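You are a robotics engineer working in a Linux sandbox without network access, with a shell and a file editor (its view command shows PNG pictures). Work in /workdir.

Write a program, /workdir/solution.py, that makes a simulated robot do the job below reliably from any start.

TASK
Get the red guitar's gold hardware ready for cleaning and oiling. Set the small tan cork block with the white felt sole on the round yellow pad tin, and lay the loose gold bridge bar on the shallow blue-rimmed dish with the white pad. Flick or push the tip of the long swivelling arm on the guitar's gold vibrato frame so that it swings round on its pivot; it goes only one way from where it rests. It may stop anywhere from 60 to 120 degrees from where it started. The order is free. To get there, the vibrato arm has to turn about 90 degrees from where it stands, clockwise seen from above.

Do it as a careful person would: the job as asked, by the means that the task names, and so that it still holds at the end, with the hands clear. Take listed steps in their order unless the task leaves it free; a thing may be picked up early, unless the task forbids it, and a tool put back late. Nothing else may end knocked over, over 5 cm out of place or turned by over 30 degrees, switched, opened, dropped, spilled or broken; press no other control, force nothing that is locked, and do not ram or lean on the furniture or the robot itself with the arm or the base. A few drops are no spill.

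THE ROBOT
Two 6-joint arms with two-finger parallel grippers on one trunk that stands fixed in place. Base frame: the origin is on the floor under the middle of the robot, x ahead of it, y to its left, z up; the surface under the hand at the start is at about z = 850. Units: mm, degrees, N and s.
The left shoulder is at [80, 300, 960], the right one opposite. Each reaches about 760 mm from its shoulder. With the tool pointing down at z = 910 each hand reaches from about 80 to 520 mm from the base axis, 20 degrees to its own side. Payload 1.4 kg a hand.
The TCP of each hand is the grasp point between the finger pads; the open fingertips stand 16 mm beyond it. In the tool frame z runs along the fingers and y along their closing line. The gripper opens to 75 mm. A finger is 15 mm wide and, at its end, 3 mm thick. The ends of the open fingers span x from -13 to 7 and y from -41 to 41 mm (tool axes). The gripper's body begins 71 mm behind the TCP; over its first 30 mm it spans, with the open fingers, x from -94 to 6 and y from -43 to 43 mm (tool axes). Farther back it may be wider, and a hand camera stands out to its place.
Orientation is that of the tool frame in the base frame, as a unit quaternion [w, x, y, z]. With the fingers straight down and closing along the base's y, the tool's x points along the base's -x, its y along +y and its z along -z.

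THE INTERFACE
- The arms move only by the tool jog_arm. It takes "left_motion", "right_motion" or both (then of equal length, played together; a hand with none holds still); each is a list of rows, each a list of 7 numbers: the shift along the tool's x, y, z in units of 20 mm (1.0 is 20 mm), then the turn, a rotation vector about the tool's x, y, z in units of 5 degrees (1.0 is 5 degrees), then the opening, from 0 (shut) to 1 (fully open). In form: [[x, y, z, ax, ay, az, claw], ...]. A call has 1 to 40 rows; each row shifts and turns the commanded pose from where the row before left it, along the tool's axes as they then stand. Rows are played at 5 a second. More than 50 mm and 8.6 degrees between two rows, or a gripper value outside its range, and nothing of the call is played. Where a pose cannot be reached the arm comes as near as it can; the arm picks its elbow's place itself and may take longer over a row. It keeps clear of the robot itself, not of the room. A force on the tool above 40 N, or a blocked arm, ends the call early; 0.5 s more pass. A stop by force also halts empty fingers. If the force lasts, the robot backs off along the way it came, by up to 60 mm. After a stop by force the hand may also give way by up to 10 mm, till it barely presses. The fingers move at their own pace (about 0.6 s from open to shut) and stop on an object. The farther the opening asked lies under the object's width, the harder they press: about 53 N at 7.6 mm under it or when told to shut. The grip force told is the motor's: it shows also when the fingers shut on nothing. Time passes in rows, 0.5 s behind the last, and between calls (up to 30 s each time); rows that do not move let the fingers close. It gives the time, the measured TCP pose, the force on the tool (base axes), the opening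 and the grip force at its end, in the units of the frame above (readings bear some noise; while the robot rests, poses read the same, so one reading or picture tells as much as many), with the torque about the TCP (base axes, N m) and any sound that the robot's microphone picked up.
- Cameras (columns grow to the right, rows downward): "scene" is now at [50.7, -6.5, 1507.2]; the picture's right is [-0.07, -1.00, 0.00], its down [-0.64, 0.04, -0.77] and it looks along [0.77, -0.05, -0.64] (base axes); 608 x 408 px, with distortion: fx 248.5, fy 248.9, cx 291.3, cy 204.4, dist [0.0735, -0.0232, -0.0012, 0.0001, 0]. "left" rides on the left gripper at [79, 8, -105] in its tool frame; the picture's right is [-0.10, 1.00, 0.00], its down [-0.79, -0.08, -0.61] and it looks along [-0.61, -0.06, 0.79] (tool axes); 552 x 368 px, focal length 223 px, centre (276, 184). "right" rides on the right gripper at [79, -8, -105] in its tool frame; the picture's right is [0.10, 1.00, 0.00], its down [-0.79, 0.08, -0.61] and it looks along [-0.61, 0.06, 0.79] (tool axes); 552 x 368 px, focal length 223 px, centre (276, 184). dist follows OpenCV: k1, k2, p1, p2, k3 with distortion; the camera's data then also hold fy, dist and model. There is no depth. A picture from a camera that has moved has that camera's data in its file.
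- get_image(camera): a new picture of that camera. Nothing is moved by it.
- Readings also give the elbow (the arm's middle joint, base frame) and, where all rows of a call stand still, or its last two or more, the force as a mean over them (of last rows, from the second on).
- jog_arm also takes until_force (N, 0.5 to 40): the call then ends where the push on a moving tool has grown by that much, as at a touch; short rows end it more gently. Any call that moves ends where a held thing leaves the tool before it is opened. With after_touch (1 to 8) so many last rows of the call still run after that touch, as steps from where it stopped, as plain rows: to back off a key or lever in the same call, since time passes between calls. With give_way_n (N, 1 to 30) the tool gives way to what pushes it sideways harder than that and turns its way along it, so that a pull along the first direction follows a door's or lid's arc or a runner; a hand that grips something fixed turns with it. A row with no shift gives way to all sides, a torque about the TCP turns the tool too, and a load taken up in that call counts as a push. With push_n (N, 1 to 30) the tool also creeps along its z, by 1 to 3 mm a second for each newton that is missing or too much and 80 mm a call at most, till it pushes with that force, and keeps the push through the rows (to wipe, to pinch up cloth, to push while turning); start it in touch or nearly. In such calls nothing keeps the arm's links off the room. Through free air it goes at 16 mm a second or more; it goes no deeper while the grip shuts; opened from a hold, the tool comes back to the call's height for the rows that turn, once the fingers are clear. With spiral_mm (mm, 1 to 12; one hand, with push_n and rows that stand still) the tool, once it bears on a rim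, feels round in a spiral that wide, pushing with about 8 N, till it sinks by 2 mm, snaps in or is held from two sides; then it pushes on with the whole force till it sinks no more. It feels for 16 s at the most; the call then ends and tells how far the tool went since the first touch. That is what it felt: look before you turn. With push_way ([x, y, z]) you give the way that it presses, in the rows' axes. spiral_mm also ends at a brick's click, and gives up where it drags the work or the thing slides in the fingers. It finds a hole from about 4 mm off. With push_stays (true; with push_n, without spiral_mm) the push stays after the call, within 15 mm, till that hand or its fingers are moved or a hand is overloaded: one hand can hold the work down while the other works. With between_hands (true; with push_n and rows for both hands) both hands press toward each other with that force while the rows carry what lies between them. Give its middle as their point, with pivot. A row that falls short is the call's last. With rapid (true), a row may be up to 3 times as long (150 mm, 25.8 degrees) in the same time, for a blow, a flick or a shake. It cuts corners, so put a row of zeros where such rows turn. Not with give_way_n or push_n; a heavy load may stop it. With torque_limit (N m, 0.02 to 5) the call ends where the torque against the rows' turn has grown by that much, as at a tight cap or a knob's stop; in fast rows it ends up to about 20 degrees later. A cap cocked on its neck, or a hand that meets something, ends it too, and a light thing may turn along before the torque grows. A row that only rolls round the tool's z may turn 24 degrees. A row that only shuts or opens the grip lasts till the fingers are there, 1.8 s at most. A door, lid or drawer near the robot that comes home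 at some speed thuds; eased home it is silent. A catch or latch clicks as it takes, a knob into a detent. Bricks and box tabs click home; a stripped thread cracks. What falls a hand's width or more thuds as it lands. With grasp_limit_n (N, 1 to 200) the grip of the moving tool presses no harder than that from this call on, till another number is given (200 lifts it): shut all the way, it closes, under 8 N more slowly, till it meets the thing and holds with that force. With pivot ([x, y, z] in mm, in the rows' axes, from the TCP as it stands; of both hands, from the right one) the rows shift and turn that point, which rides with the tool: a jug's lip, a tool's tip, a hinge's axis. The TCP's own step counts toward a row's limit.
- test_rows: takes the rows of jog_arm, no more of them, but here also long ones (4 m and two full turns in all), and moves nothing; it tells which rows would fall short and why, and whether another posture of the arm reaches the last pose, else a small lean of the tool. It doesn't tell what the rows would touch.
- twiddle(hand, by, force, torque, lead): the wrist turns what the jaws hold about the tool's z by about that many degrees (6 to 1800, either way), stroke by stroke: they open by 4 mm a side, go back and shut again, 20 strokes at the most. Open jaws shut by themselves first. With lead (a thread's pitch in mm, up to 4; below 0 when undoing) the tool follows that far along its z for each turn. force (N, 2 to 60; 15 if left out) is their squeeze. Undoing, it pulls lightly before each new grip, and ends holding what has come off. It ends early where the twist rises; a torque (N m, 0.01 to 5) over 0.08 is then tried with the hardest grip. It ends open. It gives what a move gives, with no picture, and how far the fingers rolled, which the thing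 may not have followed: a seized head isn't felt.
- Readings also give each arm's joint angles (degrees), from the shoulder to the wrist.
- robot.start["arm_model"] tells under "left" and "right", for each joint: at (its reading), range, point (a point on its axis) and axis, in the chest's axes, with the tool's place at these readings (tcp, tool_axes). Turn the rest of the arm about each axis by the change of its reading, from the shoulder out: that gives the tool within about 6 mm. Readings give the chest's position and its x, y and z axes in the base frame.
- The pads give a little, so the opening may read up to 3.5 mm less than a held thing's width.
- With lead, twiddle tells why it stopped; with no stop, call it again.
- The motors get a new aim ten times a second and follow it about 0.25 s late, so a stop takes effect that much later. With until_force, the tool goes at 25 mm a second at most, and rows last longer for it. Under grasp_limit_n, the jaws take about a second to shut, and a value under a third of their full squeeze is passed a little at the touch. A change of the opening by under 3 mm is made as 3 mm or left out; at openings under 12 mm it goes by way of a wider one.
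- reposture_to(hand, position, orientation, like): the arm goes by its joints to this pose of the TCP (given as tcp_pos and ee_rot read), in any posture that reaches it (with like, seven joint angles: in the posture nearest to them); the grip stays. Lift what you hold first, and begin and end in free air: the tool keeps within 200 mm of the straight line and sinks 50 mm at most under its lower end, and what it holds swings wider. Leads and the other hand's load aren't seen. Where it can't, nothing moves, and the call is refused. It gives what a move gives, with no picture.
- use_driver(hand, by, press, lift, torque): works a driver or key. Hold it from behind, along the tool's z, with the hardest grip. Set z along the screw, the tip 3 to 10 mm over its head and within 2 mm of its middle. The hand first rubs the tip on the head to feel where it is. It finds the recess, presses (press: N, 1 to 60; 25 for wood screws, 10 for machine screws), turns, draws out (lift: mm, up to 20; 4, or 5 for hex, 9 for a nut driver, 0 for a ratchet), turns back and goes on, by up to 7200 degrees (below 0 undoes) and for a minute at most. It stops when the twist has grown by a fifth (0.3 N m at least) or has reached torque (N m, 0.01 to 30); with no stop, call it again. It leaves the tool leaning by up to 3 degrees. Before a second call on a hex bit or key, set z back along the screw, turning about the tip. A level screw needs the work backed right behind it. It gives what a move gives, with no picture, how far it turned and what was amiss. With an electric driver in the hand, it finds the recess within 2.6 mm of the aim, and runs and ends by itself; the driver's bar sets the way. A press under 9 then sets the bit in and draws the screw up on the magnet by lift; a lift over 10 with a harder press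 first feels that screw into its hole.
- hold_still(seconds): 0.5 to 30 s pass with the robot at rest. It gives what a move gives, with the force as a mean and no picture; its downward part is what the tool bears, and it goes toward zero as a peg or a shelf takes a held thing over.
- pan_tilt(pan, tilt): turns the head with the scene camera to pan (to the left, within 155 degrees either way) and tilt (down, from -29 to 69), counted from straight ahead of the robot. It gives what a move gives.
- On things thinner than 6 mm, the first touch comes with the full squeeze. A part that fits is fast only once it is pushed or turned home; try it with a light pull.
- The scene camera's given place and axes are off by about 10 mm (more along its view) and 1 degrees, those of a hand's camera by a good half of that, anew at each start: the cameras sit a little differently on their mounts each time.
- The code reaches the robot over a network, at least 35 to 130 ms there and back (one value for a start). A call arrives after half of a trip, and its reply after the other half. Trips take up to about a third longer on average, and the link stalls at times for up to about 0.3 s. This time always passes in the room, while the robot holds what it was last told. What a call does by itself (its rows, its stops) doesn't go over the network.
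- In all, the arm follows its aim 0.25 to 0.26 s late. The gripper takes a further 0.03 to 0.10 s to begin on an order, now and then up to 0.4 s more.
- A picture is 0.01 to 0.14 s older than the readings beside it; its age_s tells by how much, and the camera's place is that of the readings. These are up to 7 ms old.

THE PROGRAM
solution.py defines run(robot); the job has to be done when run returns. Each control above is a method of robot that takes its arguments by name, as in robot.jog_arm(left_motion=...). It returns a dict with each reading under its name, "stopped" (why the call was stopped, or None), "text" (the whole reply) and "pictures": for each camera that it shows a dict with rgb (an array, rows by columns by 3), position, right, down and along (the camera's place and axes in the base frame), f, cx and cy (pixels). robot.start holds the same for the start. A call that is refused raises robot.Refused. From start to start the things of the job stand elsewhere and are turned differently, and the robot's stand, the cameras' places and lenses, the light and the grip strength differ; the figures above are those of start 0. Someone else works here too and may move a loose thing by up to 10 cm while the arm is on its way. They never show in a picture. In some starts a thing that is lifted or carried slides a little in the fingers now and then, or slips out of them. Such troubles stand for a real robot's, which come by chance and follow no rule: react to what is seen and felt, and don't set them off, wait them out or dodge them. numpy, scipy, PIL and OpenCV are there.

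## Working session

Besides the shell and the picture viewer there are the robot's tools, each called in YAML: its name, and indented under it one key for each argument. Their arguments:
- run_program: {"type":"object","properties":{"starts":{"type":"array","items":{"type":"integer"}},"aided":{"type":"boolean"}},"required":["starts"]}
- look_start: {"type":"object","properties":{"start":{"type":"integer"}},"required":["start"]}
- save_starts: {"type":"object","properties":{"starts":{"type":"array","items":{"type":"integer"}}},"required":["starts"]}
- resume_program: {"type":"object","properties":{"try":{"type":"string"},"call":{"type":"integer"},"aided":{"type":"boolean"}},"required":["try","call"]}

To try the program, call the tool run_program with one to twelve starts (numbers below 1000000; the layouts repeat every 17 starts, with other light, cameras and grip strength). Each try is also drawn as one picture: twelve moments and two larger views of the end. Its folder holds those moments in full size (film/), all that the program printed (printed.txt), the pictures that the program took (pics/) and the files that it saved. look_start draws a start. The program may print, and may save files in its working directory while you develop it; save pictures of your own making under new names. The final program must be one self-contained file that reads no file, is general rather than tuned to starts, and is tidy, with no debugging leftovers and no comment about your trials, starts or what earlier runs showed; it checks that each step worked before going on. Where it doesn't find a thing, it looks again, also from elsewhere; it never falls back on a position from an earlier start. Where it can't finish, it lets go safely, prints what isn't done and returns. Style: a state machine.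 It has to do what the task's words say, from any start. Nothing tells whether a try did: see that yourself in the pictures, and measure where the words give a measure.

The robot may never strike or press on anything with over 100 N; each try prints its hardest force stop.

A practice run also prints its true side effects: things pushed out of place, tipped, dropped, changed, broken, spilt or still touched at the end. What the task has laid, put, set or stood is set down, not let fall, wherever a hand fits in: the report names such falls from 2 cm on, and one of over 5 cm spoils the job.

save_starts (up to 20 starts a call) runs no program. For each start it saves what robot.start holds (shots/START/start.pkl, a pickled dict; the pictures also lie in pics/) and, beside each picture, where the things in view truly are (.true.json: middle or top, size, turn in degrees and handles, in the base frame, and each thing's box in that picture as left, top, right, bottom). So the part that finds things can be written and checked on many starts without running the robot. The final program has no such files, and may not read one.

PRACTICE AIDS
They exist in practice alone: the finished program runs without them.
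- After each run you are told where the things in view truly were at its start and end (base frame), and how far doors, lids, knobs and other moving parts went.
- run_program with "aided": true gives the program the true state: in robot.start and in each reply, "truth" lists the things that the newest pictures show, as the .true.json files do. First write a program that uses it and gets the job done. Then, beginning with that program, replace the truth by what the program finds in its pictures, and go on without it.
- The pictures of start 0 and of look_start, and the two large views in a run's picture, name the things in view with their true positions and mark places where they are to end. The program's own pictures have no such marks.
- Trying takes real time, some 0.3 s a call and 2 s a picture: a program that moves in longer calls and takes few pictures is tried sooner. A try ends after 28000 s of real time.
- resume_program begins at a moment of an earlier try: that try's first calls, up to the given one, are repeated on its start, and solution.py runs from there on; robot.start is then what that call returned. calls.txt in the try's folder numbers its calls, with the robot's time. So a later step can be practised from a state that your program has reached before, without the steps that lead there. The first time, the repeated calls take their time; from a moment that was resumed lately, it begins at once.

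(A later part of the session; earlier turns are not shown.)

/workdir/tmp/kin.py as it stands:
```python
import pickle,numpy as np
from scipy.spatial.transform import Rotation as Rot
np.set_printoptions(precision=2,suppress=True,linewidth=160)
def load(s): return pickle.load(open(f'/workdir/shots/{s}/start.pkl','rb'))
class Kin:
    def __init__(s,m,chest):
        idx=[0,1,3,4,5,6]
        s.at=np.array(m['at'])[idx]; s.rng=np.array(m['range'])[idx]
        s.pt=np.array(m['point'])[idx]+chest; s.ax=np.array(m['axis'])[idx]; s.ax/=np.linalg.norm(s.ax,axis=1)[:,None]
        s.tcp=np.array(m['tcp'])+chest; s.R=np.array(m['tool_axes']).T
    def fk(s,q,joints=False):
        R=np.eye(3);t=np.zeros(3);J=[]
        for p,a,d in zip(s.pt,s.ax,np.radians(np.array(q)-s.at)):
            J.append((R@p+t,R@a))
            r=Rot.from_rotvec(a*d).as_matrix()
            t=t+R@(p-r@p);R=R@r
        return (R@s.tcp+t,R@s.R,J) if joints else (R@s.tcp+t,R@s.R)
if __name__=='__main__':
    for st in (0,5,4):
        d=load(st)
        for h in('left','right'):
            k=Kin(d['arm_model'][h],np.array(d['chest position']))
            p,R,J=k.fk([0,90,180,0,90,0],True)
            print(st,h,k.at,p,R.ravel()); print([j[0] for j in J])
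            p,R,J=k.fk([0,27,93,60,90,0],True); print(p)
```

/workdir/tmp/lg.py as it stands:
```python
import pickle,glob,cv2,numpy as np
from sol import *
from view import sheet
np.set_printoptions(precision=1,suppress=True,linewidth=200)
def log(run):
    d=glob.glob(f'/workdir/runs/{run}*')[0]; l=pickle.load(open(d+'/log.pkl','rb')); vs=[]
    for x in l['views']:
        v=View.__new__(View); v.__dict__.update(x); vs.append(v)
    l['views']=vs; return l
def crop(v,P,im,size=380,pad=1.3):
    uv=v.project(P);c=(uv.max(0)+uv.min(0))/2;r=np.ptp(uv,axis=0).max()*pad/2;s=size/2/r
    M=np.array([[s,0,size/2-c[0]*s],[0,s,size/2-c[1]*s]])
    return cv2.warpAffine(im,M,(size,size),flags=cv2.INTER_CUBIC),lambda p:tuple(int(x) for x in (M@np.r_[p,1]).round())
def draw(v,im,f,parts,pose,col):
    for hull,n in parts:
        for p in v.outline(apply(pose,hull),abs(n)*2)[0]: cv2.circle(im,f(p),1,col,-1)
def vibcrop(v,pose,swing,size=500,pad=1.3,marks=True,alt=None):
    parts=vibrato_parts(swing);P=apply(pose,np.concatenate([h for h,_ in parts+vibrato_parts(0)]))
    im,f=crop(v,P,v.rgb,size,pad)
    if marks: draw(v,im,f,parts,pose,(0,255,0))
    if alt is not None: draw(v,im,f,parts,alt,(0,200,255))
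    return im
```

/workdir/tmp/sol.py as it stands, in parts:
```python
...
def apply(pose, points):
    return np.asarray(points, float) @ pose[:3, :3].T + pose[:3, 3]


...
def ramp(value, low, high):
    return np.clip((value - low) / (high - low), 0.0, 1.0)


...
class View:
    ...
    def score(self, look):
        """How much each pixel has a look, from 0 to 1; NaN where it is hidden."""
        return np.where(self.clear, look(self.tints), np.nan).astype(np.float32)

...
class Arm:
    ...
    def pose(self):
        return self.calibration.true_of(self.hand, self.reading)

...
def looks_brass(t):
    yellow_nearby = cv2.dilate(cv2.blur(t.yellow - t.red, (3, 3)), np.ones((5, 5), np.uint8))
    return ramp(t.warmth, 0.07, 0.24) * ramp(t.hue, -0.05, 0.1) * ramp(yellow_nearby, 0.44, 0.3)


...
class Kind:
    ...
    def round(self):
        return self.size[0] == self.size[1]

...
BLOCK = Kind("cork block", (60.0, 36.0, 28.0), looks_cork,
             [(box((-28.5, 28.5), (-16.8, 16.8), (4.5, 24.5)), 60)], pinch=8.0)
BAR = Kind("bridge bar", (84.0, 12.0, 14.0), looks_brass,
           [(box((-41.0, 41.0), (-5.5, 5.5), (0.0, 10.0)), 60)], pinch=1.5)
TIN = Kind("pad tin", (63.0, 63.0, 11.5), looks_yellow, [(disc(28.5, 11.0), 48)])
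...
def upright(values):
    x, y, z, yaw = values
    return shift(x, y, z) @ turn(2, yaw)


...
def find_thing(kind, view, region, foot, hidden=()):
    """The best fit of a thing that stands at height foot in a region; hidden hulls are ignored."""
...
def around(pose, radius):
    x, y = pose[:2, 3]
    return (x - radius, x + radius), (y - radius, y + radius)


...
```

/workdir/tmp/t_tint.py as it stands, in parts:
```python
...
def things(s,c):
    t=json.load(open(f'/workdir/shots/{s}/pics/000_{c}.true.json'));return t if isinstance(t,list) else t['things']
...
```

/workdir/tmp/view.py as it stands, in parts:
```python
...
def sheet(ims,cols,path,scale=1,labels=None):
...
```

run_program:
  starts: [6,7,9,10]

```text
start 6: the program ran to its end; ended at 206 s after 146 calls; force stops 0; side effects: none; picture: runs/012_start6/film.png
truly, at the start (base frame, mm): felt polishing block middle [524.0, -245.0, 864.0], turned -139.0 degrees; oil pad tin middle [463.0, -385.0, 856.0], turned -152.0 degrees; gold guitar bridge middle [435.0, 26.0, 857.0], turned -121.0 degrees; alcohol pad dish middle [473.0, 212.0, 856.0], turned 31.0 degrees; vibrato arm middle [813.0, -21.0, 942.0], turned to 0.0 degrees (shut 0.0, open 130.0); guitar pick middle [448.0, -450.0, 851.0], turned -90.0 degrees; guitar pick middle [596.0, -321.0, 851.0], turned 40.0 degrees; gold control knob middle [400.0, -70.0, 857.0], turned -90.0 degrees; gold control knob middle [598.0, 172.0, 857.0], turned -90.0 degrees; gold control knob middle [635.0, 280.0, 857.0], turned -90.0 degrees; gold control knob middle [620.0, 210.0, 857.0], turned -90.0 degrees; felt oil dauber middle [610.0, 430.0, 877.0], turned -55.0 degrees; soldering block middle [620.0, -485.0, 859.0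], turned -90.0 degrees; guitar pick middle [692.0, -379.0, 853.0], turned 110.0 degrees; tone link middle [747.0, 148.0, 905.0]; neck tone pot middle [762.0, 177.0, 914.0], turned -118.0 degrees
truly, at the end (base frame, mm): felt polishing block middle [463.0, -387.0, 875.0], turned -165.0 degrees; oil pad tin middle [463.0, -385.0, 856.0], turned -152.0 degrees; gold guitar bridge middle [472.0, 212.0, 868.0], turned -90.0 degrees; alcohol pad dish middle [473.0, 212.0, 856.0], turned 31.0 degrees; vibrato arm middle [821.0, 43.0, 942.0], turned to 80.3 degrees (shut 0.0, open 130.0); guitar pick middle [448.0, -450.0, 851.0], turned -90.0 degrees; felt oil dauber middle [610.0, 430.0, 877.0], turned -55.0 degrees; guitar pick middle [596.0, -321.0, 851.0], turned 40.0 degrees; soldering block middle [620.0, -485.0, 859.0], turned -90.0 degrees; gold control knob middle [635.0, 280.0, 857.0], turned -90.0 degrees; gold control knob middle [400.0, -70.0, 857.0], turned -90.0 degrees; gold control knob middle [620.0, 210.0, 857.0], turned -90.0 degrees; guitar pick middle [692.0, -379.0, 853.0], turned 110.0 degrees; gold control knob middle [598.0, 172.0, 857.0], turned -90.0 degrees; brass wool tip cleaner middle [650.0, -670.0, 863.0], turned -90.0 degrees; meter key middle [742.0, 508.0, 875.0], slid to -0.0 (shut 0.0, open 2.0)
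truly, parts that move: vibrato arm turns from 0 (shut) to 130 (open) degrees: 0 at the start, 0 to 80.3 on the way, 80.3 at the end; meter key slides from 0 (shut) to 2 (open) mm: -0 at the start, -0 to -0 on the way, -0 at the end; neck tone pot shaft turns from 0 (shut) to 300 (open) degrees: 95 at the start, 95 to 95 on the way, 95 at the end; bridge tone pot shaft turns from 0 (shut) to 300 (open) degrees: 205 at the start, 205 to 205 on the way, 205 at the end; vibrato rocker turns from -2 (shut) to 12 (open) degrees: -0 at the start, -0.3 to 0.3 on the way, 0.2 at the end; bridge volume pot shaft turns from 0 (shut) to 300 (open) degrees: 260 at the start, 260 to 260 on the way, 260 at the end
CaSuChAiPuGaSuChAiPuGaSuChReGrCaPlSuChReGrCaPlSuChFi t 205.5 swing 84

start 7: the program ran to its end; ended at 253 s after 188 calls; force stops 0; side effects: none; picture: runs/012_start7/film.png
truly, at the start (base frame, mm): felt polishing block middle [410.0, -169.0, 864.0], turned -109.0 degrees; oil pad tin middle [526.0, -173.0, 856.0], turned 56.0 degrees; gold guitar bridge middle [541.0, -16.0, 857.0], turned -121.0 degrees; alcohol pad dish middle [443.0, 230.0, 856.0], turned -61.0 degrees; vibrato arm middle [813.0, -21.0, 942.0], turned to 0.0 degrees (shut 0.0, open 130.0); guitar pick middle [448.0, -450.0, 851.0], turned -90.0 degrees; guitar pick middle [596.0, -321.0, 851.0], turned 40.0 degrees; gold control knob middle [400.0, -70.0, 857.0], turned -90.0 degrees; gold control knob middle [598.0, 172.0, 857.0], turned -90.0 degrees; gold control knob middle [635.0, 280.0, 857.0], turned -90.0 degrees; gold control knob middle [620.0, 210.0, 857.0], turned -90.0 degrees; soldering block middle [620.0, -485.0, 859.0], turned -90.0 degrees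; guitar pick middle [692.0, -379.0, 853.0], turned 110.0 degrees; tone link middle [747.0, 148.0, 905.0]; neck tone pot middle [762.0, 177.0, 914.0], turned -118.0 degrees; gauss meter middle [774.0, 515.0, 863.0], turned -78.0 degrees
truly, at the end (base frame, mm): felt polishing block middle [530.0, -175.0, 875.0], turned -150.0 degrees; oil pad tin middle [526.0, -173.0, 856.0], turned 56.0 degrees; gold guitar bridge middle [446.0, 231.0, 868.0], turned -75.0 degrees; alcohol pad dish middle [443.0, 230.0, 856.0], turned -61.0 degrees; vibrato arm middle [822.0, 43.0, 942.0], turned to 80.9 degrees (shut 0.0, open 130.0); guitar pick middle [448.0, -450.0, 851.0], turned -90.0 degrees; felt oil dauber middle [610.0, 430.0, 877.0], turned -55.0 degrees; guitar pick middle [596.0, -321.0, 851.0], turned 40.0 degrees; soldering block middle [620.0, -485.0, 859.0], turned -90.0 degrees; gold control knob middle [635.0, 280.0, 857.0], turned -90.0 degrees; gold control knob middle [400.0, -70.0, 857.0], turned -90.0 degrees; gold control knob middle [620.0, 210.0, 857.0], turned -90.0 degrees; gold control knob middle [598.0, 172.0, 857.0], turned -90.0 degrees; guitar pick middle [692.0, -379.0, 853.0], turned 110.0 degrees; brass wool tip cleaner middle [650.0, -670.0, 863.0], turned -90.0 degrees; gauss meter middle [774.0, 515.0, 863.0], turned -78.0 degrees
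truly, parts that move: vibrato arm turns from 0 (shut) to 130 (open) degrees: 0 at the start, 0 to 80.9 on the way, 80.9 at the end; neck tone pot shaft turns from 0 (shut) to 300 (open) degrees: 95 at the start, 95 to 95 on the way, 95 at the end; bridge tone pot shaft turns from 0 (shut) to 300 (open) degrees: 205 at the start, 205 to 205 on the way, 205 at the end; vibrato rocker turns from -2 (shut) to 12 (open) degrees: -0 at the start, -0.4 to 0.5 on the way, 0.2 at the end; bridge volume pot shaft turns from 0 (shut) to 300 (open) degrees: 260 at the start, 260 to 260 on the way, 260 at the end
CaSuChAiPuGaSuChAiPuGaSuChReGrReGrReReSuChReGrCaPlSuChReGrCaPlSuChReGrCaPlSuChFi t 252.6 swing 83

start 9: the program ran to its end; ended at 189 s after 135 calls; force stops 0; side effects: none; picture: runs/012_start9/film.png
truly, at the start (base frame, mm): felt polishing block middle [534.0, 19.0, 864.0], turned 166.0 degrees; oil pad tin middle [393.0, -129.0, 856.0], turned -163.0 degrees; gold guitar bridge middle [480.0, 315.0, 857.0], turned 89.0 degrees; alcohol pad dish middle [401.0, 241.0, 856.0], turned 145.0 degrees; vibrato arm middle [813.0, 179.0, 942.0], turned to 0.0 degrees (shut 0.0, open 130.0); guitar pick middle [448.0, -250.0, 851.0], turned -90.0 degrees; gold control knob middle [400.0, 130.0, 857.0], turned -90.0 degrees; soldering block middle [620.0, -285.0, 859.0], turned -90.0 degrees; guitar pick middle [596.0, -121.0, 851.0], turned 40.0 degrees; guitar pick middle [692.0, -179.0, 853.0], turned 110.0 degrees; soldering iron middle [719.0, -370.0, 898.0], turned 180.0 degrees; tone link middle [747.0, 348.0, 905.0]; iron stand middle [745.0, -370.0, 878.0], turned -90.0 degrees; copper earth claw middle [595.0, -605.0, 854.0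], turned -65.0 degrees; guitar pick middle [750.0, -197.0, 853.0], turned -15.0 degrees; neck tone pot middle [762.0, 377.0, 914.0], turned -118.0 degrees
truly, at the end (base frame, mm): felt polishing block middle [390.0, -131.0, 875.0], turned 134.0 degrees; oil pad tin middle [393.0, -129.0, 856.0], turned -163.0 degrees; gold guitar bridge middle [402.0, 241.0, 868.0], turned 90.0 degrees; alcohol pad dish middle [401.0, 241.0, 856.0], turned 145.0 degrees; vibrato arm middle [824.0, 245.0, 942.0], turned to 84.8 degrees (shut 0.0, open 130.0); guitar pick middle [448.0, -250.0, 851.0], turned -90.0 degrees; gold control knob middle [598.0, 372.0, 857.0], turned -90.0 degrees; gold control knob middle [620.0, 410.0, 857.0], turned -90.0 degrees; gold control knob middle [400.0, 130.0, 857.0], turned -90.0 degrees; gold control knob middle [635.0, 480.0, 857.0], turned -90.0 degrees; soldering block middle [620.0, -285.0, 859.0], turned -90.0 degrees; brass wool tip cleaner middle [650.0, -470.0, 863.0], turned -90.0 degrees; copper earth claw middle [595.0, -605.0, 854.0], turned -65.0 degrees; felt oil dauber middle [610.0, 630.0, 877.0], turned -55.0 degrees; copper earth claw middle [655.0, -600.0, 854.0], turned 70.0 degrees; copper earth claw middle [625.0, -660.0, 854.0], turned -140.0 degrees
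truly, parts that move: vibrato arm turns from 0 (shut) to 130 (open) degrees: 0 at the start, 0 to 84.8 on the way, 84.8 at the end; vibrato rocker turns from -2 (shut) to 12 (open) degrees: -0 at the start, -0.1 to 0.3 on the way, 0.2 at the end; neck tone pot shaft turns from 0 (shut) to 300 (open) degrees: 95 at the start, 95 to 95 on the way, 95 at the end; bridge volume pot shaft turns from 0 (shut) to 300 (open) degrees: 260 at the start, 260 to 260 on the way, 260 at the end; bridge tone pot shaft turns from 0 (shut) to 300 (open) degrees: 205 at the start, 205 to 205 on the way, 205 at the end
CaSuChAiPuGaSuChReGrReReGrCaPlSuChReGrCaPlSuChFi t 188.7 swing 87

start 10: the program ran to its end; ended at 243 s after 173 calls; force stops 0; side effects: none; picture: runs/012_start10/film.png
truly, at the start (base frame, mm): felt polishing block middle [469.0, -177.0, 864.0], turned 114.0 degrees; oil pad tin middle [412.0, -376.0, 856.0], turned -42.0 degrees; gold guitar bridge middle [503.0, 19.0, 857.0], turned -39.0 degrees; alcohol pad dish middle [502.0, 186.0, 856.0], turned -82.0 degrees; vibrato arm middle [813.0, -21.0, 942.0], turned to 0.0 degrees (shut 0.0, open 130.0); guitar pick middle [448.0, -450.0, 851.0], turned -90.0 degrees; guitar pick middle [596.0, -321.0, 851.0], turned 40.0 degrees; gold control knob middle [400.0, -70.0, 857.0], turned -90.0 degrees; gold control knob middle [598.0, 172.0, 857.0], turned -90.0 degrees; gold control knob middle [635.0, 280.0, 857.0], turned -90.0 degrees; gold control knob middle [620.0, 210.0, 857.0], turned -90.0 degrees; felt oil dauber middle [610.0, 430.0, 877.0], turned -55.0 degrees; soldering block middle [620.0, -485.0, 859.0], turned -90.0 degrees; tone link middle [747.0, 148.0, 905.0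]; neck tone pot middle [762.0, 177.0, 914.0], turned -118.0 degrees; meter key middle [742.0, 508.0, 875.0], slid to -0.0 (shut 0.0, open 2.0)
truly, at the end (base frame, mm): felt polishing block middle [415.0, -380.0, 875.0], turned 91.0 degrees; oil pad tin middle [412.0, -376.0, 856.0], turned -42.0 degrees; gold guitar bridge middle [507.0, 188.0, 868.0], turned -15.0 degrees; alcohol pad dish middle [502.0, 186.0, 856.0], turned -82.0 degrees; vibrato arm middle [822.0, 44.0, 942.0], turned to 81.6 degrees (shut 0.0, open 130.0); guitar pick middle [448.0, -450.0, 851.0], turned -90.0 degrees; felt oil dauber middle [610.0, 430.0, 877.0], turned -55.0 degrees; guitar pick middle [596.0, -321.0, 851.0], turned 40.0 degrees; soldering block middle [620.0, -485.0, 859.0], turned -90.0 degrees; gold control knob middle [635.0, 280.0, 857.0], turned -90.0 degrees; gold control knob middle [400.0, -70.0, 857.0], turned -90.0 degrees; gold control knob middle [620.0, 210.0, 857.0], turned -90.0 degrees; guitar pick middle [692.0, -379.0, 853.0], turned 110.0 degrees; gold control knob middle [598.0, 172.0, 857.0], turned -90.0 degrees; brass wool tip cleaner middle [650.0, -670.0, 863.0], turned -90.0 degrees; gauss meter middle [774.0, 515.0, 863.0], turned -78.0 degrees
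truly, parts that move: vibrato arm turns from 0 (shut) to 130 (open) degrees: 0 at the start, 0 to 81.6 on the way, 81.6 at the end; meter key slides from 0 (shut) to 2 (open) mm: -0 at the start, -0 to -0 on the way, -0 at the end; neck tone pot shaft turns from 0 (shut) to 300 (open) degrees: 95 at the start, 95 to 95 on the way, 95 at the end; bridge tone pot shaft turns from 0 (shut) to 300 (open) degrees: 205 at the start, 205 to 205 on the way, 205 at the end; vibrato rocker turns from -2 (shut) to 12 (open) degrees: -0 at the start, -0 to 0.5 on the way, 0.2 at the end; bridge volume pot shaft turns from 0 (shut) to 300 (open) degrees: 260 at the start, 260 to 260 on the way, 260 at the end
CaSuChAiPuGaSuChAiPuGaSuChAiPuGaSuChReReReGrCaPlSuChReGrCaPlSuChFi t 243.2 swing 84
```

View /workdir/runs/012_start7/film.png

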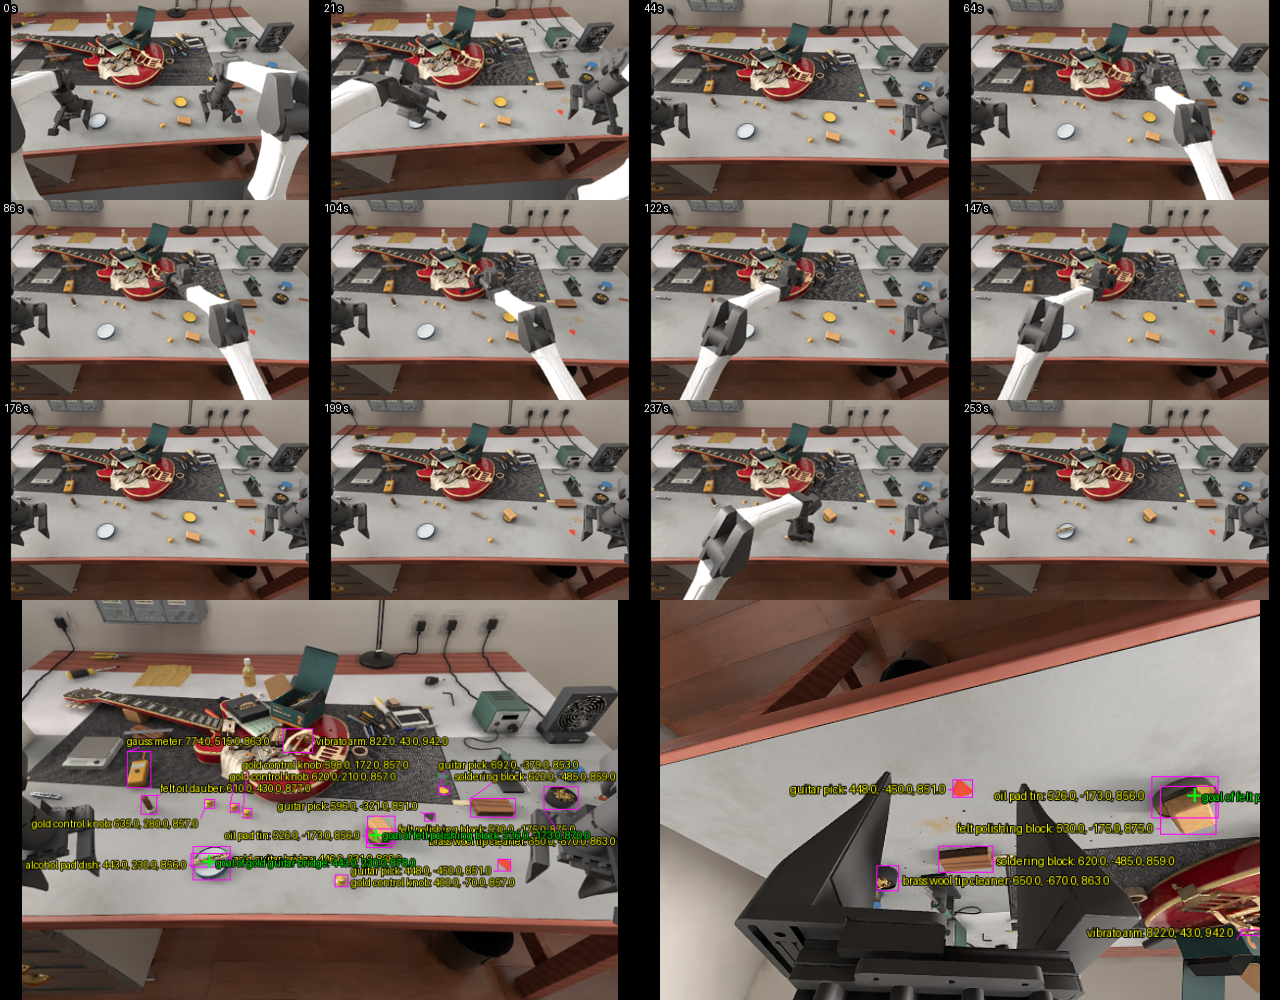

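```bash
cd /workdir/runs; awk '/^REACH/{p=1} p' 012_start7/log.txt | grep -v '^   mv' | cut -c1-150 | head -70; echo; grep -h 'refit\|measure\|findvib' 012_*/log.txt
```

```text
REACH call 110 t 154.0 cpu 27
  plan bridge bar ('right', np.float64(2.0), 12.0, 'tilt 30', '[400.   4. 850.] 75')
  view 26 right
  find bridge bar [541.6 -18.3 850. ] 58 c 0.48 v 1.00
  find bridge bar [416.1 205.5 861.5] 0 c 0.00 v 1.00
GRASP call 112 t 158.3 cpu 28
  settle [-1.   0.  -1.6]
  view 27 right
  find bridge bar [542.6 -19.4 850. ] 56 c 0.31 v 1.00
  find bridge bar [416.1 205.5 861.5] 0 c 0.00 v 1.00
  grip 75.0 -> 75.0 0.1 [537.4 -21.5 938.8]
REACH call 118 t 164.3 cpu 28
  plan bridge bar ('right', np.float64(2.0), 12.0, 'tilt 35', '[400.   4. 850.] 75')
  view 28 right
  find bridge bar [543.8 -20.9 850. ] 57 c 0.38 v 1.00
  find bridge bar [416.1 205.5 861.5] 0 c 0.00 v 1.00
GRASP call 120 t 165.7 cpu 28
  settle [-1.1  0.6 -1.3]
  view 29 right
  find bridge bar [543.2 -23.2 850. ] 56 c 0.30 v 1.00
  find bridge bar [416.1 205.5 861.5] 0 c 0.00 v 1.00
  grip 75.0 -> 75.0 0.1 [541.9 -22.6 942.4]
REACH call 124 t 169.8 cpu 29
  plan bridge bar ('right', np.float64(2.0), 12.0, 'tilt 35', '[400.   4. 850.] 75')
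  view 30 right
  find bridge bar [650.  -25.9 850. ] 124 c 0.36 v 1.00
  find bridge bar [416.1 205.5 861.5] 0 c 0.00 v 1.00
REACH call 126 t 171.1 cpu 29
  plan bridge bar None
SURVEY call 126 t 171.1 cpu 29
  view 31 scene
  find cork block [ 409.2 -169.3  850. ] 71 c 0.90 v 1.00
  find cork block [ 498.6 -176.8  861.5] 127 c 0.06 v 1.00
  find pad tin [ 524.4 -173.1  850. ] 0 c 0.86 v 1.00
  find bridge bar [538.5 -15.3 850. ] 59 c 0.87 v 1.00
  find bridge bar [416.1 205.5 861.5] 0 c 0.00 v 1.00
  find dish [441.1 230.5 850. ] 0 c 0.39 v 1.00
CHOOSE call 129 t 175.7 cpu 30
REACH call 129 t 175.7 cpu 30
  plan cork block ('right', np.float64(0.6), 36.0, 'tilt 15', '[ 524.4 -173.1  861.5] 30')
  view 32 right
  find cork block [ 410.2 -169.7  850. ] 71 c 0.74 v 1.00
  find cork block [ 514.6 -174.4  861.5] 40 c 0.11 v 1.00
GRASP call 131 t 179.8 cpu 30
  settle [-0.8  1.2 -1.4]
  view 33 right
  find cork block [ 410.8 -171.7  850. ] 71 c 0.76 v 1.00
  find cork block [ 506.4 -178.9  861.5] 69 c 0.17 v 0.87
  settle [1.3 0.6 1.1]
  grip 0.0 -> 35.1 59.9 [ 412.1 -171.4  876.2]
CARRY call 137 t 186.3 cpu 30
  settle [-1.7 -0.   0.1]
PLACE call 139 t 189.4 cpu 30
  view 34 right
  find pad tin [ 526.5 -177.5  850. ] 0 c 0.66 v 0.52
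  settle [ 0.5 -0.5 -2.5]
  settle [ 0.8  1.9 -0.4]
  grip 56.0 -> 56.1 0.1 [ 530.4 -176.6  887.2]
  grip 75.0 -> 75.0 0.0 [ 528.8 -175.7  947.9]
SURVEY call 145 t 195.5 cpu 31
  view 35 scene
  find cork block [ 535.3 -176.6  850. ] 28 c 0.69 v 1.00
  find cork block [ 526.1 -173.3  861.5] 28 c 0.74 v 1.00
  find bridge bar [538.5 -15.3 850. ] 59 c 0.88 v 1.00
  find bridge bar [416.1 205.5 861.5] 0 c 0.00 v 1.00
  find dish [441.2 230.5 850. ] 0 c 0.39 v 1.00
CHOOSE call 148 t 199.1 cpu 31
REACH call 148 t 199.1 cpu 31
  plan bridge bar ('right', np.float64(2.0), 12.0, 'tilt 30', '[400.   4. 850.] 75')
  view 36 right

  findvib [845.9   7.2 940. ] -113 c 0.32
  refit [854.5   6.  934.9] -113 c 0.54 v 1.00
  measure 32 c 0.20
  refit [853.4   7.8 934.8] -112 c 0.48 v 1.00
  measure 66 c 0.31
  refit [853.1  10.1 936.1] -112 c 0.34 v 1.00
  measure 84 c 0.15
  findvib [847.9   6.6 940. ] -113 c 0.42
  refit [857.3   6.8 933.6] -113 c 0.50 v 1.00
  measure 62 c 0.36
  refit [854.9   8.  934.8] -111 c 0.49 v 1.00
  measure 84 c 0.18
  findvib [864.8   9.1 940. ] -114 c 0.39
  refit [856.8   7.2 938.6] -113 c 0.52 v 1.00
  measure 61 c 0.32
  refit [855.4   7.8 939.9] -113 c 0.50 v 1.00
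  measure 83 c 0.15
  findvib [851.3 208.4 940. ] -112 c 0.33
  refit [853.7 208.9 936.1] -111 c 0.45 v 1.00
  measure 87 c 0.29
```

```bash
cd /workdir/tmp; cat view.py | head -30; cat > v1.py <<'E'
from lg import *
l=log('012_start7'); ims=[]
P=upright((541,-16,850,59))
for i in (26,27,29,30):
    v=l['views'][i]
    im,f=crop(v,apply(P,BAR.hull),v.rgb,320,1.5); ims.append(im)
for i in (26,27,29,30):
    v=l['views'][i]
    s=np.nan_to_num(v.score(looks_brass),nan=0.2); s=cv2.cvtColor((s*255).astype(np.uint8),cv2.COLOR_GRAY2RGB)
    im,f=crop(v,apply(P,BAR.hull),s,320,1.5); ims.append(im)
a=np.vstack([np.hstack(ims[:4]),np.hstack(ims[4:])])
v=l['views'][30]; s=np.nan_to_num(v.score(looks_brass),nan=0.2); s=cv2.cvtColor((s*255).astype(np.uint8),cv2.COLOR_GRAY2RGB)
b=cv2.resize(np.hstack([v.rgb,s]),(1280,426))
cv2.imwrite('o.png',np.vstack([a,b])[...,::-1])
E
python3 v1.py; for s in 9 10; do awk '/^REACH/{p=1} p' ../runs/012_start$s/log.txt | grep -v '^   mv\|c 0.0' | cut -c1-150 | head -24; done
```

```text
import pickle,cv2,numpy as np
def L(run): return pickle.load(open(f'/workdir/runs/{run}/log.pkl','rb'))
def pic(o): return o['pictures'][o['cam']]
def sheet(ims,cols,path,scale=1,labels=None):
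    out=[]
    h=max(i.shape[0] for i in ims);w=max(i.shape[1] for i in ims)
    for k,i in enumerate(ims):
        c=np.zeros((h,w,3),np.uint8);c[:i.shape[0],:i.shape[1]]=i[:,:,::-1]
        c=cv2.resize(c,None,fx=scale,fy=scale,interpolation=cv2.INTER_CUBIC if scale>1 else cv2.INTER_AREA)
        cv2.putText(c,str(labels[k] if labels else k),(4,16),0,0.55,(0,255,0),1)
        out.append(c)
    while len(out)%cols: out.append(out[0]*0)
    cv2.imwrite(path,np.vstack([np.hstack(out[i:i+cols]) for i in range(0,len(out),cols)]))
REACH call 90 t 126.0 cpu 19
  plan bridge bar ('left', np.float64(0.0), 12.0, 'tilt 0', '[397.2 242.8 861.5] 75')
  view 21 left
  find bridge bar [479.4 314.7 850. ] 88 c 0.76 v 1.00
GRASP call 92 t 130.8 cpu 19
  settle [ 0.3 -0.3 -0.2]
  view 22 left
  find bridge bar [509.9 279.7 850. ] 51 c 0.15 v 0.80
  grip 75.0 -> 75.0 0.0 [476.9 313.3 939.3]
REACH call 96 t 135.2 cpu 19
  plan bridge bar ('left', np.float64(0.0), 12.0, 'tilt 0', '[397.2 242.8 861.5] 75')
  view 23 left
  find bridge bar [531.9 273.2 850. ] 89 c 0.83 v 0.68
REACH call 98 t 136.2 cpu 19
  plan bridge bar ('left', np.float64(0.3), 12.0, 'tilt 0', '[397.2 242.8 861.5] 90')
  view 24 left
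  find bridge bar [531.  270.6 850. ] 88 c 0.74 v 1.00
GRASP call 100 t 142.3 cpu 20
  settle [-0.6  1.8 -0.1]
  view 25 left
  find bridge bar [531.  268.8 850. ] 89 c 0.58 v 1.00
  settle [-0.5 -0.6  1.7]
  grip 0.0 -> 10.8 54.2 [530.3 270.  870.2]
CARRY call 106 t 148.9 cpu 20
REACH call 126 t 183.6 cpu 33
  plan bridge bar ('left', np.float64(1.0), 12.0, 'tilt 25', '[496.  184.9 861.5] 165')
  view 31 left
  find bridge bar [540.9 -22.4 850. ] 145 c 0.78 v 1.00
REACH call 128 t 187.6 cpu 33
  plan bridge bar ('left', np.float64(2.1), 12.0, 'tilt 35', '[496.  184.9 861.5] 165')
  view 32 left
  find bridge bar [563.  -45.1 850. ] 146 c 0.75 v 1.00
REACH call 130 t 189.0 cpu 34
  plan bridge bar ('left', np.float64(2.9), 12.0, 'tilt 40', '[496.  184.9 861.5] 165')
  view 33 left
  find bridge bar [563.2 -45.2 850. ] 146 c 0.73 v 1.00
GRASP call 132 t 190.3 cpu 34
  settle [ 0.1  1.1 -1.2]
  view 34 left
  find bridge bar [562.7 -41.9 850. ] 145 c 0.69 v 1.00
  settle [ 0.2  1.2 -1.3]
  grip 0.0 -> 10.9 54.8 [558.2 -38.1 867.1]
CARRY call 141 t 199.6 cpu 34
  settle [-1.  -0.3  1.5]
PLACE call 144 t 205.2 cpu 34
  view 35 left
  find dish [496.3 189.8 850. ] 0 c 0.63 v 0.88
  settle [-0.6  0.   0.4]
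```

View /workdir/tmp/o.png

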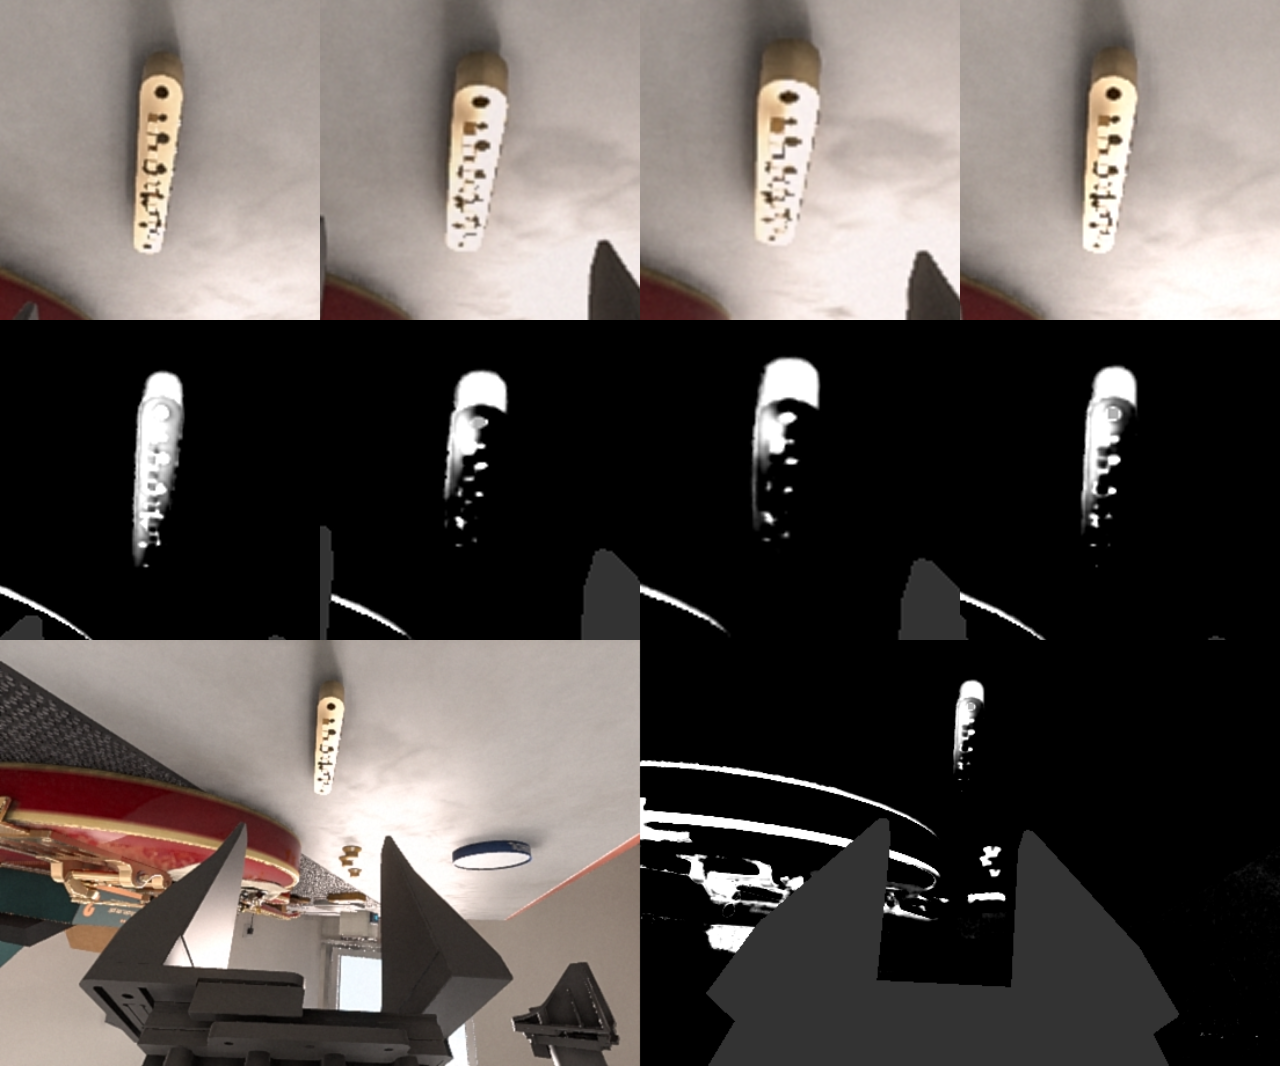

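```bash
cd /workdir/tmp; cat > t_gl.py <<'E'
from lg import *
import dataclasses,sys
def shiny(t):
    brass = looks_brass(t)
    streak = cv2.morphologyEx(t.bright, cv2.MORPH_TOPHAT, np.ones((35, 35), np.uint8))
    near = cv2.dilate(cv2.blur(brass,(3,3)), np.ones((25,25),np.uint8))
    return np.maximum(brass, ramp(streak, 0.1, 0.3) * near * ramp(t.bright,0.1,0.35))
B2=dataclasses.replace(BAR,look=shiny)
ims=[]
for d in sorted(glob.glob('/workdir/runs/0*_start*/log.txt')):
    run=d.split('/')[-2]
    if run<'009': continue
    l=log(run); txt=open(d).read().split('\n')
    for k,line in enumerate(txt):
        if line.startswith('  view') and not line.endswith('scene') and txt[k+1].startswith('  find bridge'):
            i=int(line.split()[1]); v=l['views'][i]; P=v.things['bridge bar']
            hid=[apply(v.things[x.name],x.hull) for x in (BLOCK,TIN) if x.name in v.things]
            a=find_thing(BAR,v,around(P,120),850,hid); b=find_thing(B2,v,around(P,120),850,hid)
            f=find_thing(B2,v,around(P,120),850,hid+[apply(b.pose,BAR.hull*(1.15,2,1.2))])
            print(run,i,v.state[:2],'%.2f %.2f'%(a.contrast,b.contrast),'d',(b.pose-a.pose)[:2,3],'false %.2f v%.2f'%(f.contrast,f.visible),f.pose[:2,3].round())
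            if a.contrast<0.5:
                s=np.nan_to_num(v.score(shiny),nan=0.2); s=cv2.cvtColor((s*255).astype(np.uint8),cv2.COLOR_GRAY2RGB)
                for im in (v.rgb,s):
                    im,f=crop(v,apply(b.pose,BAR.hull),im,210,1.5); draw(v,im,f,BAR.parts,b.pose,(0,255,0)); ims.append(im)
sheet(ims,6,'o.png')
E
python3 t_gl.py
```

```text
009_start0 26 RE 0.69 0.69 d [0. 0.] false 0.17 v0.55 [431. -55.]
009_start0 27 GR 0.66 0.67 d [ 0.  -0.1] false 0.38 v0.38 [ 588. -117.]
009_start0 29 RE 0.45 0.57 d [-0.2  0. ] false 0.10 v1.00 [ 387. -103.]
009_start0 30 GR 0.45 0.54 d [ 1.3 -0.9] false 0.26 v0.58 [381. -88.]
009_start3 21 RE 0.74 0.74 d [0. 0.] false 0.28 v0.80 [621. 167.]
009_start3 22 GR 0.76 0.76 d [0. 0.] false 0.29 v0.90 [638. 106.]
009_start8 21 RE 0.65 0.65 d [0. 0.] false 0.13 v0.60 [415. 153.]
009_start8 22 GR 0.71 0.71 d [0. 0.] false 0.14 v0.68 [394. 163.]
010_start1 41 RE 0.60 0.60 d [-0.1  0. ] false 0.33 v1.00 [630. 107.]
010_start1 42 GR 0.68 0.59 d [ 0.3 -0.1] false 0.39 v0.93 [622. 115.]
010_start2 42 RE 0.62 0.62 d [0. 0.] false 0.23 v0.33 [ 496. -140.]
010_start2 43 GR 0.59 0.59 d [0. 0.] false 0.12 v1.00 [577.  86.]
010_start4 29 RE 0.66 0.71 d [ 0.  -0.1] false 0.23 v0.40 [387. 104.]
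010_start4 30 GR 0.68 0.72 d [-0.2  0.5] false 0.14 v0.37 [391. 107.]
011_start1 29 RE 0.59 0.59 d [0. 0.] false 0.40 v0.68 [656. 103.]
011_start1 30 GR 0.66 0.66 d [0. 0.] false 0.28 v0.87 [637.  90.]
011_start11 29 RE 0.59 0.59 d [0. 0.] false 0.40 v0.68 [656. 103.]
011_start11 30 GR 0.66 0.66 d [0. 0.] false 0.28 v0.87 [637.  90.]
011_start2 35 RE 0.62 0.62 d [0. 0.] false 0.13 v0.80 [418. -94.]
011_start2 36 GR 0.57 0.57 d [0. 0.] false 0.12 v1.00 [579.  81.]
011_start5 35 RE 0.59 0.61 d [-0.2 -0. ] false 0.23 v1.00 [577. 148.]
011_start5 36 GR 0.51 0.61 d [-0.1 -0.3] false 0.28 v0.92 [616.  25.]
012_start10 31 RE 0.78 0.78 d [0. 0.] false 0.24 v0.92 [615.  54.]
012_start10 32 RE 0.75 0.75 d [0. 0.] false 0.26 v0.97 [627.   9.]
012_start10 33 RE 0.73 0.73 d [0. 0.] false 0.31 v1.00 [679. -34.]
012_start10 34 GR 0.69 0.69 d [0. 0.] false 0.33 v0.97 [617.  14.]
012_start6 26 RE 0.75 0.81 d [-0.  -0.1] false 0.63 v0.80 [606. 188.]
012_start6 27 GR 0.71 0.75 d [-0.1 -0.2] false 0.11 v0.68 [561. 126.]
012_start7 26 RE 0.48 0.63 d [-1.4  0.6] false 0.42 v1.00 [572. 162.]
012_start7 27 GR 0.39 0.54 d [-116.4   23.8] false 0.39 v0.93 [657. -42.]
012_start7 28 RE 0.38 0.55 d [-2.3  0.9] false 0.37 v1.00 [655. -35.]
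012_start7 29 GR 0.39 0.56 d [-121.    35.9] false 0.39 v1.00 [662. -58.]
012_start7 30 RE 0.36 0.52 d [-108.     6.1] false 0.36 v1.00 [656. -34.]
012_start7 36 RE 0.47 0.59 d [-1.3  0.4] false 0.34 v1.00 [652. -28.]
012_start7 37 GR 0.38 0.55 d [-120.6   28.1] false 0.38 v1.00 [663. -49.]
012_start7 39 RE 0.78 0.78 d [0. 0.] false 0.07 v1.00 [371. -81.]
012_start7 40 GR 0.76 0.75 d [0.  0.1] false 0.14 v0.57 [427. -95.]
012_start9 21 RE 0.76 0.78 d [ 0.  -0.8] false 0.28 v0.25 [556. 379.]
012_start9 22 GR 0.68 0.68 d [0. 0.] false 0.11 v0.53 [553. 370.]
012_start9 23 RE 0.83 0.83 d [0. 0.] false 0.28 v0.27 [557. 382.]
012_start9 24 RE 0.74 0.78 d [0.1 0.1] false 0.49 v0.58 [602. 396.]
012_start9 25 GR 0.58 0.72 d [ 0.2 -0.6] false 0.55 v0.23 [604. 394.]
```

View /workdir/tmp/o.png

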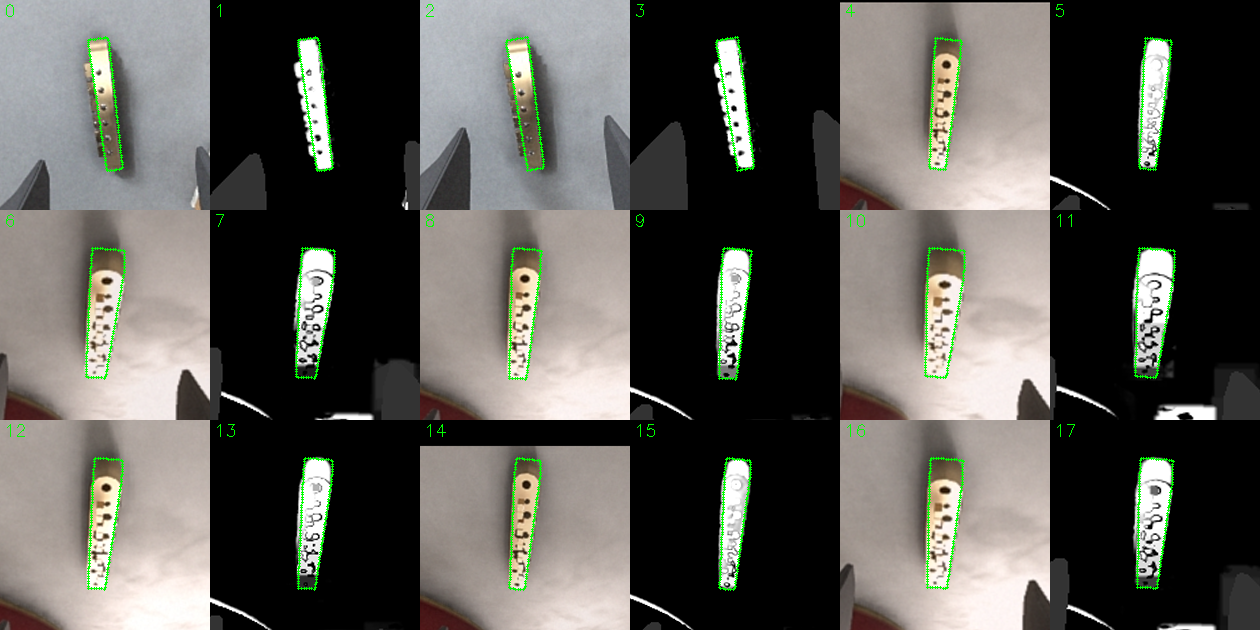

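save_starts:
  starts: [100,101,102,103,104,105,106,107,108,109,110,111,112,113,114,115,116,117,118,119]

```text
shots/100: start.pkl, pics/000_scene.true.json, pics/000_right.true.json, pics/000_left.true.json
shots/101: start.pkl, pics/000_scene.true.json, pics/000_right.true.json, pics/000_left.true.json
shots/102: start.pkl, pics/000_scene.true.json, pics/000_right.true.json, pics/000_left.true.json
shots/103: start.pkl, pics/000_scene.true.json, pics/000_right.true.json, pics/000_left.true.json
shots/104: start.pkl, pics/000_scene.true.json, pics/000_right.true.json, pics/000_left.true.json
shots/105: start.pkl, pics/000_scene.true.json, pics/000_right.true.json, pics/000_left.true.json
shots/106: start.pkl, pics/000_scene.true.json, pics/000_right.true.json, pics/000_left.true.json
shots/107: start.pkl, pics/000_scene.true.json, pics/000_right.true.json, pics/000_left.true.json
shots/108: start.pkl, pics/000_scene.true.json, pics/000_right.true.json, pics/000_left.true.json
shots/109: start.pkl, pics/000_scene.true.json, pics/000_right.true.json, pics/000_left.true.json
shots/110: start.pkl, pics/000_scene.true.json, pics/000_right.true.json, pics/000_left.true.json
shots/111: start.pkl, pics/000_scene.true.json, pics/000_right.true.json, pics/000_left.true.json
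shots/112: start.pkl, pics/000_scene.true.json, pics/000_right.true.json, pics/000_left.true.json
shots/113: start.pkl, pics/000_scene.true.json, pics/000_right.true.json, pics/000_left.true.json
shots/114: start.pkl, pics/000_scene.true.json, pics/000_right.true.json, pics/000_left.true.json
shots/115: start.pkl, pics/000_scene.true.json, pics/000_right.true.json, pics/000_left.true.json
shots/116: start.pkl, pics/000_scene.true.json, pics/000_right.true.json, pics/000_left.true.json
shots/117: start.pkl, pics/000_scene.true.json, pics/000_right.true.json, pics/000_left.true.json
shots/118: start.pkl, pics/000_scene.true.json, pics/000_right.true.json, pics/000_left.true.json
shots/119: start.pkl, pics/000_scene.true.json, pics/000_right.true.json, pics/000_left.true.json
```

save_starts:
  starts: [120,121,122,123,124,125,126,127,128,129,130,131,132,133,134,135,136,137,138,139]

```text
shots/120: start.pkl, pics/000_scene.true.json, pics/000_right.true.json, pics/000_left.true.json
shots/121: start.pkl, pics/000_scene.true.json, pics/000_right.true.json, pics/000_left.true.json
shots/122: start.pkl, pics/000_scene.true.json, pics/000_right.true.json, pics/000_left.true.json
shots/123: start.pkl, pics/000_scene.true.json, pics/000_right.true.json, pics/000_left.true.json
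shots/124: start.pkl, pics/000_scene.true.json, pics/000_right.true.json, pics/000_left.true.json
shots/125: start.pkl, pics/000_scene.true.json, pics/000_right.true.json, pics/000_left.true.json
shots/126: start.pkl, pics/000_scene.true.json, pics/000_right.true.json, pics/000_left.true.json
shots/127: start.pkl, pics/000_scene.true.json, pics/000_right.true.json, pics/000_left.true.json
shots/128: start.pkl, pics/000_scene.true.json, pics/000_right.true.json, pics/000_left.true.json
shots/129: start.pkl, pics/000_scene.true.json, pics/000_right.true.json, pics/000_left.true.json
shots/130: start.pkl, pics/000_scene.true.json, pics/000_right.true.json, pics/000_left.true.json
shots/131: start.pkl, pics/000_scene.true.json, pics/000_right.true.json, pics/000_left.true.json
shots/132: start.pkl, pics/000_scene.true.json, pics/000_right.true.json, pics/000_left.true.json
shots/133: start.pkl, pics/000_scene.true.json, pics/000_right.true.json, pics/000_left.true.json
shots/134: start.pkl, pics/000_scene.true.json, pics/000_right.true.json, pics/000_left.true.json
shots/135: start.pkl, pics/000_scene.true.json, pics/000_right.true.json, pics/000_left.true.json
shots/136: start.pkl, pics/000_scene.true.json, pics/000_right.true.json, pics/000_left.true.json
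shots/137: start.pkl, pics/000_scene.true.json, pics/000_right.true.json, pics/000_left.true.json
shots/138: start.pkl, pics/000_scene.true.json, pics/000_right.true.json, pics/000_left.true.json
shots/139: start.pkl, pics/000_scene.true.json, pics/000_right.true.json, pics/000_left.true.json
```

```bash
cd /workdir/tmp; cat t_find.py; ls ../shots | wc -l
```

```text
from lg import *
from kin import load
from t_plan import truth
import time
# true vs best false contrast in the start head pictures
for s in range(17):
    st=load(s);v=View('scene',st['pictures']['scene']);T=truth(s);line=f'{s:2d}';found={}
    for k in (BLOCK,TIN,DISH,BAR):
        hid=[apply(found[o],o.hull) for o in {BAR:(BLOCK,TIN),TIN:(BLOCK,)}.get(k,()) if o in found]
        if k not in T: line+=' | ?';continue
        t=find_thing(k,v,around(T[k],25),850,hid)
        if t.contrast>.2: found[k]=t.pose
        big=[apply(t.pose@np.diag([1.3,1.5,1.2,1]),k.hull)]
        f=find_thing(k,v,BENCH,850,hid+big)
        line+=' | %.2f/%.2f (%3.0f %4.0f)'%(t.contrast,f.contrast*(f.visible>.5),*f.pose[:2,3])
    print(line)
57
```

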